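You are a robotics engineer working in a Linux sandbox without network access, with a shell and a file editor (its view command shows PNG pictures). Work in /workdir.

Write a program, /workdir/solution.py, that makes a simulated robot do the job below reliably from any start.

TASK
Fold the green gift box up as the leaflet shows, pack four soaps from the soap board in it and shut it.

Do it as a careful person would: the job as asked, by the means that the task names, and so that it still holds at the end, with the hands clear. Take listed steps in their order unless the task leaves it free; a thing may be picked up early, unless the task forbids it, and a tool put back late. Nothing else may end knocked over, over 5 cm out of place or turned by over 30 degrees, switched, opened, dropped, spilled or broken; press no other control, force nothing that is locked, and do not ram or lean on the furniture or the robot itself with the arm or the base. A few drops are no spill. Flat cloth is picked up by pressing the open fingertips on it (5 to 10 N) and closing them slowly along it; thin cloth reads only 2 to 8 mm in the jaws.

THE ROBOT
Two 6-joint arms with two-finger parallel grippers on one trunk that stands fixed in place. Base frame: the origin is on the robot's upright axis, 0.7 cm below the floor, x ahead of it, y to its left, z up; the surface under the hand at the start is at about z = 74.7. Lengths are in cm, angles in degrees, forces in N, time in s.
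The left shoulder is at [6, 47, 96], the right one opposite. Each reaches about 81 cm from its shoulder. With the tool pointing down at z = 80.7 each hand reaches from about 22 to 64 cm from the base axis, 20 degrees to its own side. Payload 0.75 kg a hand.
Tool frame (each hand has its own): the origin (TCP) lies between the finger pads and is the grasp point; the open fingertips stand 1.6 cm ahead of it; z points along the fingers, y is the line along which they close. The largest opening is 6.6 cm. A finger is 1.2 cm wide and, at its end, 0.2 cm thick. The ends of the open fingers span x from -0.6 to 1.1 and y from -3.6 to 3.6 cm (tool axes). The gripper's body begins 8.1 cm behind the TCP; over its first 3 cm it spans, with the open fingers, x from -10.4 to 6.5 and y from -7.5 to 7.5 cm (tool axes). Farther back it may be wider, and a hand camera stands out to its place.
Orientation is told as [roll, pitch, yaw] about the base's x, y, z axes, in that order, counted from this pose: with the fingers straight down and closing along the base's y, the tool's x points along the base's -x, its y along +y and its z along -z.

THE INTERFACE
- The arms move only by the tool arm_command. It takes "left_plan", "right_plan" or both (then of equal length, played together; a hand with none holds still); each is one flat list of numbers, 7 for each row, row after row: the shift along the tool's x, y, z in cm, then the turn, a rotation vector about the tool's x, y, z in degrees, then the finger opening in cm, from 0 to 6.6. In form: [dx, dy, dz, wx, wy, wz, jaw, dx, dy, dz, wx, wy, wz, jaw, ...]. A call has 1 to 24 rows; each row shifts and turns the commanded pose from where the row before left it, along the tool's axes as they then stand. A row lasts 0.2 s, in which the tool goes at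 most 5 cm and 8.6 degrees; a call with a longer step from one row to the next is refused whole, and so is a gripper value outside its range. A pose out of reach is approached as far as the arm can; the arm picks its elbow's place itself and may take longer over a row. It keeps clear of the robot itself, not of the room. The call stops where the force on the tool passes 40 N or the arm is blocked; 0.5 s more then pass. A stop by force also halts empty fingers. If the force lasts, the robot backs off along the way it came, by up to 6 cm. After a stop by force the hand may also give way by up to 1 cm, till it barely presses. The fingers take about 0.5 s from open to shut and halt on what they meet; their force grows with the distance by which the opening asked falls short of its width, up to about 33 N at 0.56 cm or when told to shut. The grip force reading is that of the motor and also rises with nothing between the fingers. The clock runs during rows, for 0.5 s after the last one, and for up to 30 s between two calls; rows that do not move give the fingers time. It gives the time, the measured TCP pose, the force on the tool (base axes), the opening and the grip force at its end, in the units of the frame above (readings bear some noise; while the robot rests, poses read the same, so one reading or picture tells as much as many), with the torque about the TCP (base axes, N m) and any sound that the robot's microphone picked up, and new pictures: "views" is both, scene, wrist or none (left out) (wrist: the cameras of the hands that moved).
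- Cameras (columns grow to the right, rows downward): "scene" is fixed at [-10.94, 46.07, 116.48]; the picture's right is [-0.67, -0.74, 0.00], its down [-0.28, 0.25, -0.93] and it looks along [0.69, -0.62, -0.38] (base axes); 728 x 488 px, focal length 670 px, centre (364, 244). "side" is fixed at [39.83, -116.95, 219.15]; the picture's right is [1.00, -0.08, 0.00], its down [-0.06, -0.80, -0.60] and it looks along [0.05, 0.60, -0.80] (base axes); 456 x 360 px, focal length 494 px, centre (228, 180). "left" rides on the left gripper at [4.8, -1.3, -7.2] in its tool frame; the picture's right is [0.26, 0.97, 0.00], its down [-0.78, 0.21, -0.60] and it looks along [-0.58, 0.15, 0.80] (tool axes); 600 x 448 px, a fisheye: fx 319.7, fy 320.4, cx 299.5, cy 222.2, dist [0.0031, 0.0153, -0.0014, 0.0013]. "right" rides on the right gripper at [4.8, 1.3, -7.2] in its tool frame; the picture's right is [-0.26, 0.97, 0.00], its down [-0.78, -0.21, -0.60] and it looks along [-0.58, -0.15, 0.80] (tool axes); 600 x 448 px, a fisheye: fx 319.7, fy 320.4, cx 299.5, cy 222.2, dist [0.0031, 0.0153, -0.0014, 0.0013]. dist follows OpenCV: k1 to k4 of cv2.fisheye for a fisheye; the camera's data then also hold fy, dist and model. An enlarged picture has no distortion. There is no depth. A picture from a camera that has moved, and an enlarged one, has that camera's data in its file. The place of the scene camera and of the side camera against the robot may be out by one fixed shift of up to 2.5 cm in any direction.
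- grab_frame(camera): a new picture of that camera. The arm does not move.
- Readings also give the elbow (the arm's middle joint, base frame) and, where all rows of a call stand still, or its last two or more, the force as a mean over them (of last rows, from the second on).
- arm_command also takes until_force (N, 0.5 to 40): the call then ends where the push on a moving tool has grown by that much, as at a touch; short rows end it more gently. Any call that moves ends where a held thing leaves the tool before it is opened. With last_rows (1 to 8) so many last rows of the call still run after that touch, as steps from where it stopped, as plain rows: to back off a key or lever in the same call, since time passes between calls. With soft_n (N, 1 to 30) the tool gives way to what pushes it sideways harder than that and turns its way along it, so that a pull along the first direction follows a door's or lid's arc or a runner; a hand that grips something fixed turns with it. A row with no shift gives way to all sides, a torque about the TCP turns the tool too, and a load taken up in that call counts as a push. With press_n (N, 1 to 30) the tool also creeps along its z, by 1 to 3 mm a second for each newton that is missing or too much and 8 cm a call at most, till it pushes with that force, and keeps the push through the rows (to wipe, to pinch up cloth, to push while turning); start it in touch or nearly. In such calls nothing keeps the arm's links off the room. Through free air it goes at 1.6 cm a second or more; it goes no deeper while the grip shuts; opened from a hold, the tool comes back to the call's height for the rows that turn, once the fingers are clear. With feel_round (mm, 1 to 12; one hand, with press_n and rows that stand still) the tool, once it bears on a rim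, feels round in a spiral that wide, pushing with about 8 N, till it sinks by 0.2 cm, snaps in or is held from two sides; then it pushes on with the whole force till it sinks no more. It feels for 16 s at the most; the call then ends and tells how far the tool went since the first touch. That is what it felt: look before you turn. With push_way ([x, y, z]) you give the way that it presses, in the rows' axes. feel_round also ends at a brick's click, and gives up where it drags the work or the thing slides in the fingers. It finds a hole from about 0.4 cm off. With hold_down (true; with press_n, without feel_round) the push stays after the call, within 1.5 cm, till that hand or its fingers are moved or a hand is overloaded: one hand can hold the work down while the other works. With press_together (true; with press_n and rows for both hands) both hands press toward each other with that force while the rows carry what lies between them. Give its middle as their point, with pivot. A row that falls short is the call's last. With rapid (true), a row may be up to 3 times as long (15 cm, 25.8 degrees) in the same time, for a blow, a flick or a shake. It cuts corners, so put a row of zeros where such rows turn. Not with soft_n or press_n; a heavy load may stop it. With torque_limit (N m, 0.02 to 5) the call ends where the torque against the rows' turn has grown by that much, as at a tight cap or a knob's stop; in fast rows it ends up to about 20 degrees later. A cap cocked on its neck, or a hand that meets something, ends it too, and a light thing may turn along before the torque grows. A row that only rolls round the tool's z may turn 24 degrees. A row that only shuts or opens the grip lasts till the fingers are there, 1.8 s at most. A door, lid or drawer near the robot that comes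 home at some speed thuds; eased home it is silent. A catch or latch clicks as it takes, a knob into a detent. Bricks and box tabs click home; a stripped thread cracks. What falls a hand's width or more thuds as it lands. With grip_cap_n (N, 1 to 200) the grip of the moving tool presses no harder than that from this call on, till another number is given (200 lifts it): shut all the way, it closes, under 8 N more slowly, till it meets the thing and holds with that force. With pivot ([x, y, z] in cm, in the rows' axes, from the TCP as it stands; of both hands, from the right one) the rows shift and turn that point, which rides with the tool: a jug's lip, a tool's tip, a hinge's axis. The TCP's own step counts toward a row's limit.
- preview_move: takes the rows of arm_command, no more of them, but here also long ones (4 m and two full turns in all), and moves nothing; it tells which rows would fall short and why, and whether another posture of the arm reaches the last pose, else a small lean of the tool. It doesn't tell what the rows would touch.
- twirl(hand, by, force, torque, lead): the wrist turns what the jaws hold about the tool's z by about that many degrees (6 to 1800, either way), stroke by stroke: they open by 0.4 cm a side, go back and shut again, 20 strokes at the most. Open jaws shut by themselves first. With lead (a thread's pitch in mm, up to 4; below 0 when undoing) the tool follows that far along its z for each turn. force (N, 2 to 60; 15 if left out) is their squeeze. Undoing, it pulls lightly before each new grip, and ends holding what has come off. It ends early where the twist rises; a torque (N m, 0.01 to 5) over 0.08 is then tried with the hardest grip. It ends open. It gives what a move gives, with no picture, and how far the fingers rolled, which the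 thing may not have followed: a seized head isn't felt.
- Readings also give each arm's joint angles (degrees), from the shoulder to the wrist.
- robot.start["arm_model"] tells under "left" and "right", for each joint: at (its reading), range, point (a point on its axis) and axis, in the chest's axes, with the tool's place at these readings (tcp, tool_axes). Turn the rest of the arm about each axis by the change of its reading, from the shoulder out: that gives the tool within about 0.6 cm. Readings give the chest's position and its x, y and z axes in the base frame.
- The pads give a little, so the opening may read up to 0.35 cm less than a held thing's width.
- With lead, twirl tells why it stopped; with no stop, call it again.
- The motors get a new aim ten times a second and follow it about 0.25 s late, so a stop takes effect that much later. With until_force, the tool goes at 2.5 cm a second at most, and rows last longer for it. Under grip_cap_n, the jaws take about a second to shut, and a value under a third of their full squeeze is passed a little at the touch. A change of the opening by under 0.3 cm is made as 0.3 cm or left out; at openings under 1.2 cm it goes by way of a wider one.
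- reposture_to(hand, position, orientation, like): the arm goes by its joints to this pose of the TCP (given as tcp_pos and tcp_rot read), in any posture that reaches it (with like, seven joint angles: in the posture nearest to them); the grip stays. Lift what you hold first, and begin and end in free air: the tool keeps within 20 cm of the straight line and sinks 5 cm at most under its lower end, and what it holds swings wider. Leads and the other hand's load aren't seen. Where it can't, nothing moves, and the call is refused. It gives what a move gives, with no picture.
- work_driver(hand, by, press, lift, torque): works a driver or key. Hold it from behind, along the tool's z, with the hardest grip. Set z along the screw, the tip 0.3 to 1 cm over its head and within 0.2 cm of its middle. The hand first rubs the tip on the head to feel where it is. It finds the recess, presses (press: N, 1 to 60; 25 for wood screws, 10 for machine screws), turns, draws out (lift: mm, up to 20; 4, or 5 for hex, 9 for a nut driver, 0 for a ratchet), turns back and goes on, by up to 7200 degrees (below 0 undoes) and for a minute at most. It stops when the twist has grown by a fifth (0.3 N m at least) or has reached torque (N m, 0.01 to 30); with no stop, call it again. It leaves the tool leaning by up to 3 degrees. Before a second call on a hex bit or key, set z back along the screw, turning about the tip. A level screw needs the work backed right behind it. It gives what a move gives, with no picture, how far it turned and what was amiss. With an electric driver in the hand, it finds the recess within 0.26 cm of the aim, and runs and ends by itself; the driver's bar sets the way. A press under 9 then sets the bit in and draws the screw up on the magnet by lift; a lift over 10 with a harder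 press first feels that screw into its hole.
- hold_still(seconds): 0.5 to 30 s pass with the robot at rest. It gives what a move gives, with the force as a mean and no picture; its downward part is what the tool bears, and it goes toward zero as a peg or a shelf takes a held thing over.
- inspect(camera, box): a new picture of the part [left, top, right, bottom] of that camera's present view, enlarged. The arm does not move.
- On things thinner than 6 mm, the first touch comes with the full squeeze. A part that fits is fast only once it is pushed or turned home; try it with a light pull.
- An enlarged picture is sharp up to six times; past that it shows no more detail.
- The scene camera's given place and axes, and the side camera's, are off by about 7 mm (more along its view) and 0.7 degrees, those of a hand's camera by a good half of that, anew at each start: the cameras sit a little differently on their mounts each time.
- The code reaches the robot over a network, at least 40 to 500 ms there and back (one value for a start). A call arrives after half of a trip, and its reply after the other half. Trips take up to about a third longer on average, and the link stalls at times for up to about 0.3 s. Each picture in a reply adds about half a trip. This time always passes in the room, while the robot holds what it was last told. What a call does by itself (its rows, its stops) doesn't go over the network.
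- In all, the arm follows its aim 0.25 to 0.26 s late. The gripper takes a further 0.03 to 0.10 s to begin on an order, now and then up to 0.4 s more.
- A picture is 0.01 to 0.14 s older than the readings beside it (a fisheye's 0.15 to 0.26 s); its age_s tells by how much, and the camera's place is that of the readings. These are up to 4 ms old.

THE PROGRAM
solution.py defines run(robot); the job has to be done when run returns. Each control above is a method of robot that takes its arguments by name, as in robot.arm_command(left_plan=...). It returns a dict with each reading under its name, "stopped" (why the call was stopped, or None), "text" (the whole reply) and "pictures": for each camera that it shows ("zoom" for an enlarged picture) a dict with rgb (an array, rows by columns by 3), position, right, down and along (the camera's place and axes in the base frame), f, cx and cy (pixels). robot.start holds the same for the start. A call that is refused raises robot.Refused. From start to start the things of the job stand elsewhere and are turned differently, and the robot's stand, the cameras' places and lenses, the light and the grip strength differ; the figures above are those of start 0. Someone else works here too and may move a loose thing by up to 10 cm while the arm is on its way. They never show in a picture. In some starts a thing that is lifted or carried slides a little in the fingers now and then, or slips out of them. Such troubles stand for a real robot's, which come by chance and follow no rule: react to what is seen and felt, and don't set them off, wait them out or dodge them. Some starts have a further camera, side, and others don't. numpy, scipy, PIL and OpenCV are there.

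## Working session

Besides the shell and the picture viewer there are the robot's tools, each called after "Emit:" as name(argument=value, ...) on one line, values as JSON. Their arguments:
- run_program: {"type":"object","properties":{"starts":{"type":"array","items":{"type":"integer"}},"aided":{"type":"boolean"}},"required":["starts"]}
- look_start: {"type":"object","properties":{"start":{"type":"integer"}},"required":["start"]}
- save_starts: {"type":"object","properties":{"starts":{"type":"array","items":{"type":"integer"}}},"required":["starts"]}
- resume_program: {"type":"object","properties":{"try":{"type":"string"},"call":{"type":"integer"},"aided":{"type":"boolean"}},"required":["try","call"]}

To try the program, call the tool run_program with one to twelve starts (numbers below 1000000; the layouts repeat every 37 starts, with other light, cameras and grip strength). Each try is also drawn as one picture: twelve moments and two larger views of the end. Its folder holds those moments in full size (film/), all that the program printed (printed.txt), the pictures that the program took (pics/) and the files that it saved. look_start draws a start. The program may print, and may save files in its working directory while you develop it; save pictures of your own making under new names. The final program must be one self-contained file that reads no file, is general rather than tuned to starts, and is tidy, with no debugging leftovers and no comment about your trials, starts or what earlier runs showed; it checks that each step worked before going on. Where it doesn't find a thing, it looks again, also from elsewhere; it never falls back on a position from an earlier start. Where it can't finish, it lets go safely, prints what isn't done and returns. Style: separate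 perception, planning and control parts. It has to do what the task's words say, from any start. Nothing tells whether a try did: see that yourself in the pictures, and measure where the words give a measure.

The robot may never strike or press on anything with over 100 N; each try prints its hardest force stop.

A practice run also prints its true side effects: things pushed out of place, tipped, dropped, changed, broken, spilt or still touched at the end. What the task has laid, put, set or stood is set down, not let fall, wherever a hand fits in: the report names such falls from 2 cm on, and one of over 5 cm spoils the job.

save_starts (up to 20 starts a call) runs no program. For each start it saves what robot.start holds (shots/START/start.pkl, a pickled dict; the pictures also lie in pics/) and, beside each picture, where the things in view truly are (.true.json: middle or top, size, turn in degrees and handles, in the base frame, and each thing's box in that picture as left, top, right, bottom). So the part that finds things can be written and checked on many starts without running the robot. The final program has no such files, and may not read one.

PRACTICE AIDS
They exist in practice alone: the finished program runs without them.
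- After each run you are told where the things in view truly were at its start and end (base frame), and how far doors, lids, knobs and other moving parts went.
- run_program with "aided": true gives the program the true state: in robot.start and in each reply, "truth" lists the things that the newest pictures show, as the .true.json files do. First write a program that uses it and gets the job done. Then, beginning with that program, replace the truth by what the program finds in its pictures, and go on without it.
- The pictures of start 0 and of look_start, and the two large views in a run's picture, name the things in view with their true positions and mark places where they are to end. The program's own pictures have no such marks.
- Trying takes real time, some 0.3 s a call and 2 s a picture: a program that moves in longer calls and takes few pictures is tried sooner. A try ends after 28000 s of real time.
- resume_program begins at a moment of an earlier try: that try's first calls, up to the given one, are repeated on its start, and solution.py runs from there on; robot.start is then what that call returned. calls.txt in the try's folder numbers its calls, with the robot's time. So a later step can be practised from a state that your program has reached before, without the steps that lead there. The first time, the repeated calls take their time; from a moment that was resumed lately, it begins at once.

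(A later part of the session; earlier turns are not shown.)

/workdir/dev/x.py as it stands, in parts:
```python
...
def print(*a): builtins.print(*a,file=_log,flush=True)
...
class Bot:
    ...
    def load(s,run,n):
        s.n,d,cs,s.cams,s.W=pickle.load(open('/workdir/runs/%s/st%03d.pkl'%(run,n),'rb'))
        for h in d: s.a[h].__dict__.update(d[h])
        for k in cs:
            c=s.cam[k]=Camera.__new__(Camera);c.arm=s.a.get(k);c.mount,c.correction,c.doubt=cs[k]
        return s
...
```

View /workdir/pics/m.png

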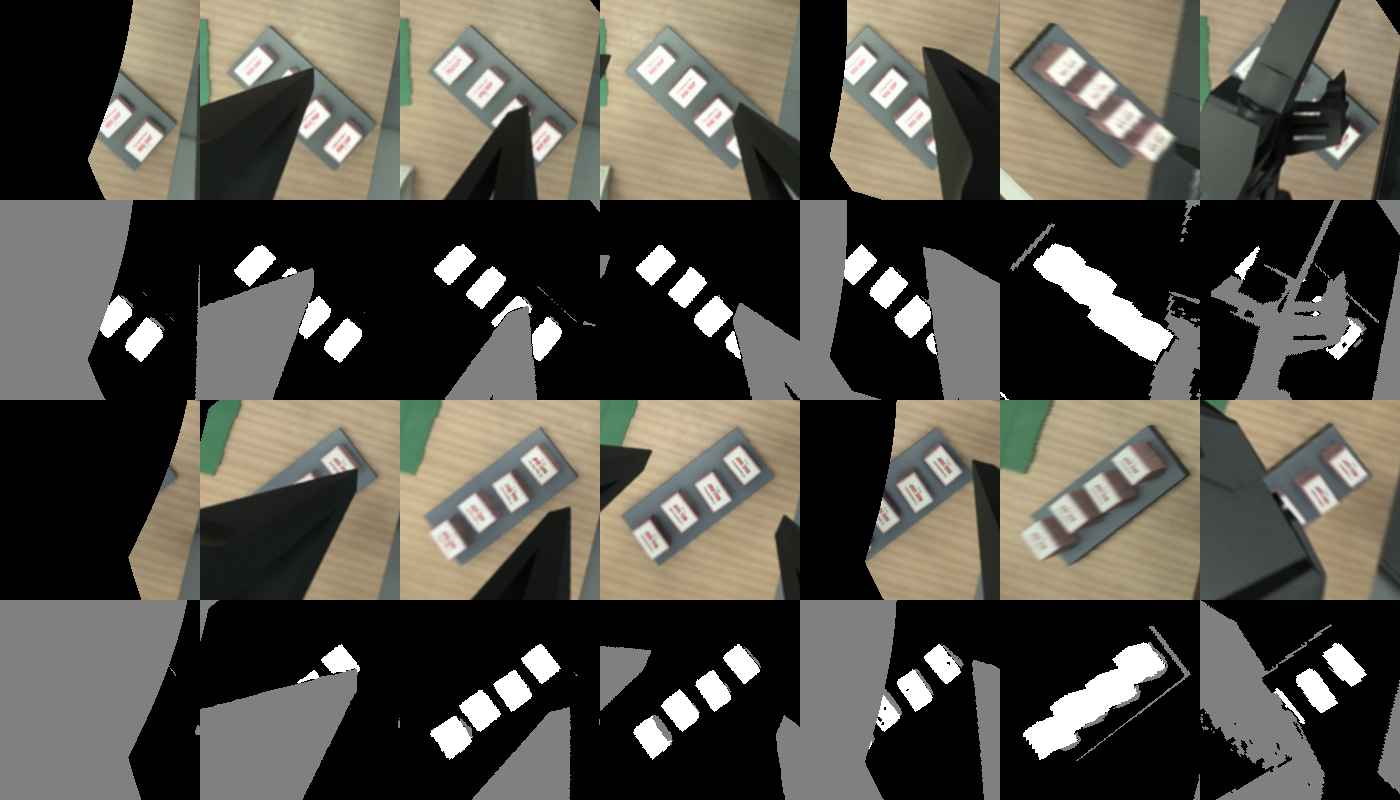

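```bash
cd /workdir && grep -h '!!' runs/0[2-6]*/log.txt | sed 's/[0-9.]\+/N/g' | sort | uniq -c | sort -rn | head -12 | cut -c1-330; for r in 040 041; do sed -n '/^def run(/,$p' runs/${r}*/solution.py; sed 's/\[ */[/g; s/  */ /g; s/\b0\././g' runs/${r}*/log.txt | cut -c1-130 | grep '='; done
```

```text
      9   !! ['stopped in row N (right hand): the force on the tool passed its limit at N N (the readings are from after the stop); the commanded pose is now the measured one']
      7   !! ['stops so far: N, the hardest at N N']
      5   !! ['stopped in row N (left hand): the held thing left the tool; the commanded pose is now the measured one']
      2   !! ['the left wrist leant on something, up to N N']
      2   !! ['stops so far: N, the hardest at N N', 'stopped in row N (right hand): the force on the tool passed its limit at N N (the readings are from after the stop); the commanded pose is now the measured one']
      2   !! ['right hand out of reach, approached as far as the arm can: row N (row N: the arm would meet the other arm; short by N cm and N degrees)']
      2   !! ['left hand out of reach, approached as far as the arm can: row N (row N: the arm would meet the other arm; short by N cm and N degrees)']
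      2   !! ["right hand out of reach, approached as far as the arm can: row N (row N: the arm would meet the robot's body; short by N cm and N degrees)"]
      1 N   !! ['taken']
      1   !! ['stopped in row N (right hand): the held thing left the tool; the commanded pose is now the measured one']
      1   !! ['right hand out of reach, approached as far as the arm can: row N (row N: joint N at its end (N is at the shoulder); short by N cm and N degrees)']
      1   !! ['right hand out of reach, approached as far as the arm can: row N (row N: joint N at its end (N is at the shoulder); short by N cm and N degrees)', 'stops so far: N, the hardest at N N']
def run(robot):
    b=Bot(robot).load('031_start4',174);b.quiet=1;b.verb=1
    drag(b,36,-20,0,p=(0,-2))
    do(b,'right',pin,p=[(2,-4,0)],lean=[15],head=[-90],spin=[90,-90],P=20,jaw=0,views=None);b.verb=4
    do(b,'left',roll2,flip=1,views=None);b.verb=1
    for a in (55,70,85,100): do(b,'left',over,flip=1,a0=a,a1=a+15,direct=True,views=None);print(tipof(b,'left',-1))
    up(b,'right',10,tag='up');b.go(right=b.park('right'));b.zoom(b.B()[:3,3]+[0,4,4],15)
    a=b.a['left'];f=np.r_[0,4,-8,0,0,0]
    b.go(left=[(a.goal,a.jaw,f),(shift(y=8)@a.goal,a.jaw,f),(shift(y=8)@a.goal,a.jaw,a.f)],v=1,tag='drag');box=tbox(b)
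    for l in (42,28,14): do(b,'left',unlean,flip=1,l0=l,l1=l-14,jaw=a.jaw,direct=True,views=None,box=box);print(tipof(b,'left',-1))
    b.go(left=[(a.goal,0,a.f)]*3,grip_cap_n=40,tag='shut');b.zoom(b.B()[:3,3]+[0,4,4],15)
    b.go(left=[(a.goal,a.jaw),(a.goal,6),(a.goal,6)],tag='end');b.zoom(b.B()[:3,3]+[0,4,4],15)
176 drag r e [-.1 .1 .2] F [0 0 -4] gap 6.58 .0 box[36.5, -20.4, 74.9] 2.0 t0 bw=0 fw=0 iw=10 lbe=71 lfe=72 ls=81 rbe=72 rfe=72 rs
179 pin1 r e [-.4 -.2 -.2] F [3 1 14] gap .0 9.6 l_=0
182 roll21 l e [-.1 .1 -.7] F [0 3 -4] gap .0 25.3 box[36.7, -21.1, 74.9] 3.0 t0 fw=15 iw=20 wt=30
183 roll22 l e [-. -.2 .4] F [-4 10 2] gap 2.95 .1 fw=52 iw=18 lfe=77 ls=76 rfe=77 rs=76 wt=29
184 roll23 l e [-.2 -.2 .4] F [-4 10 4] gap 4.58 .2 fw=69 iw=19 lfe=82 ls=74 rfe=82 rs=74
185 roll24 l e [-.2 -.1 .3] F [-4 10 5] gap 4.6 .2 fw=83 iw=21 lfe=87 rfe=87 wt=32
186 over0 l e [-.2 .1 .2] F [0 1 9] gap 4.58 1.7 fw=90 iw=24 lfe=99 ls=76 rfe=99 rs=76 wt=34
187 over0 l e [-.3 .2 .3] F [-2 4 13] gap 5.03 5.3 fw=91 iw=32 lfe=103 ls=77 rfe=103 rs=77 wt=39
188 over0 l e [-.3 -. .8] F [-1 2 17] gap 4.9 6.2 fw=92 iw=45 lfe=104 ls=78 rfe=104 rs=78 wt=36
189 over0 l e [-.3 -.3 1.5] F [-1 1 17] gap 4.55 7.3 iw=56 ls=79 rs=79 wt=32
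190 up r e [-. -. -.] F [0 0 -4] gap .0 9.0 iw=58 ls=80 rs=80
193 drag l e [-.2 -.6 1.1] F [3 -12 15] gap 4.6 8.3 box[36.9, -14.6, 75.1] 4.0 t1 bw=-1 fw=81 iw=75 lfe=88 ls=82 rfe=88 rs=82 wt=3
194 unlean0 l e [-.7 .8 -1.2] F [-4 8 4] gap 4.38 1.5 box[36.8, -14.4, 74.9] 3.0 t0 bw=0 fw=88 iw=105 lfe=89 ls=85 rfe=89 rs=85 wt
195 unlean0 l e [-.7 .7 -1.3] F [-5 9 4] gap 4.38 1.2 fw=89 iw=110 wt=35
def run(robot):
    b=Bot(robot).load('039_start4',273);b.quiet=1;b.verb=1
    a=b.a['left']
    for j in (1.3,1.8,1.3,1.8,2.4,1.8,1.3): b.go(left=[(a.goal,j,a.f)]*3,tag='j')
    b.zoom(b.B()[:3,3]+[0,4,4],15)
    for cap in (6,10,16): b.go(left=[(a.goal,0,a.f)]*4,tag='cap',grip_cap_n=cap)
    b.go(left=[(a.goal,3,a.f)]*3,tag='j')
    up(b,'right',tag='up')
    b.go(left=[(a.goal,a.jaw),(a.goal,6),(a.goal,6)],tag='end');b.zoom(b.B()[:3,3]+[0,4,4],15)
274 j l e [-.4 .4 -1. ] F [0 0 1] gap 1.27 .1 box[33.1, -7.9, 74.9] .0 t0 bw=0 fw=90 iw=90 lbe=79 lfe=89 ls=89 rbe=70 rfe=89 rs=89
275 j l e [-.3 .2 -.8] F [-1 3 0] gap 1.77 .1 iw=89
278 j l e [-.2 .3 -.7] F [-2 5 -2] gap 2.38 .0 wt=91
285 j l e [. .2 -.6] F [4 -9 -3] gap 2.98 .0 iw=88
286 up r e [-.2 -.2 -1.7] F [0 0 -3] gap .0 .0 fw=89 wt=90
```

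```bash
cd /workdir && for r in 037 039; do sed -n '/^def run(/,$p' runs/${r}*/solution.py; sed 's/\[ */[/g; s/  */ /g; s/\b0\././g' runs/${r}*/log.txt | cut -c1-140 | grep '=\|!!'; done; tail -8 runs/040*/log.txt | sed 's/\[ */[/g; s/  */ /g; s/\b0\././g'| cut -c1-150; grep -n -A9 '^def over\|^def unlean' old/s.py
```

```text
def run(robot):
    b=Bot(robot).load('036_start4',257);b.quiet=1;b.verb=1
    b.go(right=b.park('right'));a=b.a['left'];f=np.r_[0,5,-10,0,0,0]
    b.go(left=[(a.goal,a.jaw,f),(shift(y=8)@a.goal,a.jaw,f),(shift(y=8)@a.goal,a.jaw,a.f)],v=1,tag='drag')
    for a in (120,132,144,156,168):
        do(b,'left',home,flip=1,a0=a,a1=a+12,sq=.3,direct=True,views=None);print(tipof(b,'left',-1))
        if a in(144,): b.zoom(b.B()[:3,3]+[0,4,4],15)
    do(b,'left',home,flip=1,a0=180,a1=180,sq=1,direct=True,views=None)
    b.zoom(b.B()[:3,3]+[0,4,4],15);a=b.a['left'];b.go(left=[(a.goal,a.jaw),(a.goal,4),(a.goal,4),(shift(z=8)@a.goal,4)],tag='end');b.zoom(b.B()[:3,3]+[0,4,4],15)
259 drag l e [-.1 .2 -.9] F [4 -9 4] gap 4.25 4.0 box[35.8, -13.6, 74.9] .0 t0 bw=0 fw=89 iw=118 l_=0 lbe=79 ls=84 rbe=70 rfe=89 rs=84 wt=20
 !! ['stopped in row 5 (left hand): the held thing left the tool; the commanded pose is now the measured one']
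260 home0 l e [-.5 1.3 -1.6] F [-2 5 6] gap 3.33 4.4 box[35.3, -12.2, 74.9] .0 t0 iw=120 ls=86 rs=86 wt=32
 !! ['stopped in row 8 (left hand): the held thing left the tool; the commanded pose is now the measured one']
261 home0 l e [-.7 1.2 -1.8] F [2 -5 0] gap 2.83 3.1 box[34.7, -10.8, 74.9] .0 t0 fw=90 iw=122 ls=87 rs=87 wt=36
 !! ['stopped in row 3 (left hand): the held thing left the tool; the commanded pose is now the measured one']
262 home0 l e [-.3 .4 -1.8] F [-2 2 1] gap 2.58 1.5 box[34.4, -10.3, 75.0] .0 t0 iw=123 wt=38
 !! ['stopped in row 3 (left hand): the held thing left the tool; the commanded pose is now the measured one']
264 home0 l e [-.5 1. -2.1] F [0 -1 0] gap 1.9 5.5 box[33.9, -9.4, 75.1] -1.0 t1 bw=-1 iw=122 lfe=89 wt=46
 !! ['stopped in row 3 (left hand): the held thing left the tool; the commanded pose is now the measured one']
265 home0 l e [-.5 1. -2.4] F [1 -2 1] gap 1.15 29.1 box[33.4, -8.4, 75.1] -1.0 t1 iw=121 lfe=90 rfe=90 wt=55
266 home0 l e [-.4 .6 -1. ] F [-2 4 0] gap .88 32.6 box[33.2, -7.6, 75.7] .0 t4 bw=2 iw=120 wt=58
268 end l e [-.1 .2 -.9] F [-1 1 -5] gap 4.05 2.5 box[32.7, -6.5, 81.0] -1.0 t16 bw=0 fw=87 iw=102 lfe=89 rfe=89 wt=40
def run(robot):
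    b=Bot(robot).load('037_start4',266);b.quiet=1;b.verb=1
    a=b.a['left'];b.go(left=[(shift(z=-.8)@a.goal,0,a.f)]*2,tag='down')
    for P in (8,16,24,32):
        do(b,'right',pin,p=[[8.3,7.8,5.7]],lean=[25,35,45],head=[-110,-90,-60,-30,0],spin=[0,90,180,-90],P=P,views=None) if P==8 else b.go(right=[(b.a['right'].goal,0,b.a['right'].f*P/(P-8))]*3,tag='P')
        print(tipof(b,'right',0))
    b.zoom(b.B()[:3,3]+[0,4,4],15)
    b.r=robot.hold_still(seconds=6);b.n+=1;print(tr(b.r))
    up(b,'right',tag='up')
    b.go(left=[(a.goal,a.jaw),(a.goal,6),(a.goal,6)],tag='end');b.zoom(b.B()[:3,3]+[0,4,4],15)
267 down l e [-.3 .5 -.8] F [-1 2 3] gap .85 32.9 box[33.2, -7.8, 75.3] .0 t2 bw=2 fw=90 iw=120 lbe=79 lfe=90 ls=87 rbe=70 rfe=90 rs=87 wt=5
270 pin1 r e [-.4 -. -.4] F [0 -2 16] gap .0 .1 box[33.1, -7.9, 75.2] .0 t2 bw=0 iw=119 lfe=89 rfe=89
271 P r e [-.4 -.1 -.4] F [-2 -1 21] gap .0 .1 box[33.1, -7.8, 75.2] .0 t2 ls=88 rfe=90 rs=88 wt=60
273 P r e [-.4 -.1 -.4] F [7 4 31] gap .0 .1 iw=118 rfe=89
box[33.1, -7.8, 75.1] -1.0 t1 iw=117 wt=62
277 end l e [-.3 .2 -.8] F [-1 3 0] gap 6.05 .1 box[33.2, -8.3, 74.9] -1.0 t0 fw=57 iw=73 lfe=83 ls=83 rfe=85 rs=83 wt=35
193 drag l e [-.2 -.6 1.1] F [3 -12 15] gap 4.6 8.3 box[36.9, -14.6, 75.1] 4.0 t1 bw=-1 fw=81 iw=75 lfe=88 ls=82 rfe=88 rs=82 wt=31
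PICK unlean 2.0 1 42 28 4.377799185973837
194 unlean0 l e [-.7 .8 -1.2] F [-4 8 4] gap 4.38 1.5 box[36.8, -14.4, 74.9] 3.0 t0 bw=0 fw=88 iw=105 lfe=89 ls=85 rfe=89 rs=85 wt=37
[-6.7 5.18 2.93]
PICK unlean 2.4 1 28 14 4.377799185973837
195 unlean0 l e [-.7 .7 -1.3] F [-5 9 4] gap 4.38 1.2 fw=89 iw=110 wt=35
[-6.66 4.69 1.85]
PICK unlean -3.1 1 14 0 4.377799185973837
90:def over(box,flip,lean=42,u=-6,a0=65,a1=120,c=8.7):
91-    R=leaning(EY,lean)@upright(flip*EY)
92-    Q=lambda a:touch(R,np.array([u,c-3.7*sind(a),6.1+3.7*cosd(a)]),-flip,(8.6-c+3.7*sind(a))/cosd(lean),-EZ*min(10,(a-60)/3))
93-    return 0,[Phase([Q(a) for a in np.linspace(a0,a1,4)],.6)]
94-def tuck2(box,flip,a,lean,u=5,dz=0,F=12,sq=0,ex=0):
95-    R=leaning(EY,lean)@upright(flip*EY);v=7.6-4.4*sind(a)
96-    return 0,[Phase([touch(R,np.array([u,v,6+4.4*cosd(a)+dz]),-flip,min(6.6,(8.35-v)/cosd(lean)+ex),-EZ*F*sind(a),sq)]*2,.5,40)]
97-def home(box,flip,a0,a1,u=-6,F=25,sq=0):
98-    def Q(a):
99-        lean=min(42,(180-a)*.7);R=leaning(EY,lean)@upright(flip*EY);v=np.interp(a,[120,180],[8.3,7.35])-3.8*sind(a)
--
108:def unlean(box,flip,l0,l1,u=-6,jaw=4.25):
109-    Q=lambda l:touch(leaning(EY,l)@upright(flip*EY),np.array([u,8.45,2.]),flip,jaw,-EZ*7)
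110-    return 0,[Phase([Q(l) for l in (*np.linspace(l0,l1,3),l1)],.6)]
111-def flatten(box,name,flip,along=0,lean=0,top=174):
112-    p=PANELS[name];n=p.outward;H=p.pivot+p.axis*along+[0,0,.1];R0=turn(n*lean)@upright(flip*n);d=5.1
113-    Q=lambda t,j,dz=0,f=0:touch(turn(p.axis*t)@R0,H-n*d+EZ*(dz+.6*abs(sind(lean))),-flip,j,-EZ*f)
114-    def S(a,f=8):
115-        x,z=d+3.2*cosd(a),3.2*sind(a);return Q(atand(z,x),np.hypot(x,z),0,f)
116-    return abs(lean)/20+abs(along)/10,[Phase([Q(1,6.6,9),Q(1,6.6,1)],touching=False),Phase([Q(1,6.6),Q(1,6.6,0,8),Q(25,6.6,0,8)]+[S(a) for a in (105,120,135,150,162)]+[S(top,14)]*2,.5,20,pause=6),Phase([S(a,4) for a in (top,150,120,100)]+[Q(25,6.6),Q(5,6.6,.5),Q(5,6.6,7)],1)]
117-def backup(box,s,flip,l0=-15,top=56):
```

```bash
cd /workdir && for r in 061; do sed -n '/^def run(/,$p' runs/${r}*/solution.py; sed 's/\[ */[/g; s/  */ /g; s/\b0\././g' runs/${r}*/log.txt | cut -c1-120 | grep '=\|!!'; done; python3 -c "
import pickle;r=pickle.load(open('runs/061_start4/r456.pkl','rb'));print(list(r))"; grep -h -B1 -A1 'heard' runs/041*/log.txt | cut -c1-150
```

```text
def run(robot):
    b=Bot(robot).load('060_start4',437);b.quiet=1;b.verb=1;b.least=-60;box=tbox(b);a=b.a['left']
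    S=lambda st,**k:do(b,'right',shut,spin=0,states=[st],box=box,views=None,direct=True,**k)
    C=lambda st,**k:do(b,'right',corner,flip=1,states=[st],box=box,views=None,direct=True,**k)
    T=lambda st,**k:do(b,'left',steer,spin=0,states=[st],box=box,views=None,direct=True,**k)

    box=tbox(b);hl=box.folds['lid'];fl=box.folds['flap']
    T([(hl,fl),(hl,fl)],first=True,r=3.2)
    for i in range(4):
        T([(62,104)]*2,r=3.2,F=5+3*i);box=tbox(b)
        if box.folds['flap']>101: break
    b.zoom(b.B()[:3,3]+[0,0,5],16)
    for h,r in ((70,3),(75,2.2),(80,1.4)): T([(h,104)]*2,r=r,F=5+3*i);C([(89,h-6)]*2)
    b.go(left=[(a.goal,0),(shift(0,4,2)@a.goal,0),(shift(0,12,8)@a.goal,0)],tag='away');box=tbox(b)
    C([(90,90)]*2)
    do(b,'left',pin,p=[(0,5.5,5.5)],lean=[30],head=[90],spin=[0,180],P=15,views=None)
    up(b,'right',10,tag='off');up(b,'left',10,tag='off');b.r=robot.hold_still(seconds=20);b.n+=1;print(tr(b.r));b.zoom(b.B()[:3,3]+[0,0,5],18)
439 steer1 l e [-. .1 . ] F [-5 6 3] gap .0 17.0 box[41.7, -9.3, 74.9] .0 t0 bw=90 fw=89 iw=92 l_=61 lbe=90 lf=69 llw=96
440 steer0 l e [-.4 -.1 .1] F [-6 9 3] gap .0 17.6 l_=62 lbe=89 lf=103 rbe=89
442 steer0 l e [-.4 -.7 .4] F [0 1 2] gap .0 17.7 lf=109
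443 corner0 r e [-.6 -.1 -.9] F [0 -4 8] gap 5.42 2.2 l_=70 lbe=90 lf=113 ls=89 rbe=90
444 steer0 l e [-.4 -.6 .4] F [1 3 3] gap .0 17.3 lf=111
445 corner0 r e [-.6 -.2 -.9] F [-3 -7 13] gap 5.42 2.0 l_=73 lf=114
446 steer0 l e [-.4 -.6 .4] F [-1 3 2] gap .0 17.0 l_=74 lf=113
447 corner0 r e [-.6 -.2 -.6] F [-4 -6 13] gap 5.15 2.0 l_=77
448 away l e [.1 -.1 -.1] F [7 -5 -2] gap .0 17.3 box[41.7, -9.3, 74.9] -1.0 t0 l_=78 lf=97 rlw=3
449 corner0 r e [-.5 -.4 -.2] F [-8 -8 14] gap 4.83 .3 box[41.7, -9.3, 74.9] .0 t0 l_=89 lf=90 rlw=-17
453 off r e [-. -.1 -.3] F [0 0 -4] gap 4.83 .1 lbe=89 rlw=-18
454 off l e [-.1 .1 -.7] F [0 1 -4] gap .0 17.4 box[41.7, -9.1, 74.9] .0 t0 bw=86 l_=82 lf=93 rbe=89 rlw=-3
['stopped', 'text', '2.88 times; it has an f, cx and cy of its own', 'truth', 'pictures']
  !! ['heard: click, click']
274 j l e [-0.4  0.4 -1. ] F [0 0 1] gap 1.27 0.1 box[33.1, -7.9, 74.9] 0.0 t0 bw=0 fw=90 iw=90 lbe=79 lfe=89 ls=89 rbe=70 rfe=89 rs=89 wt=90
```

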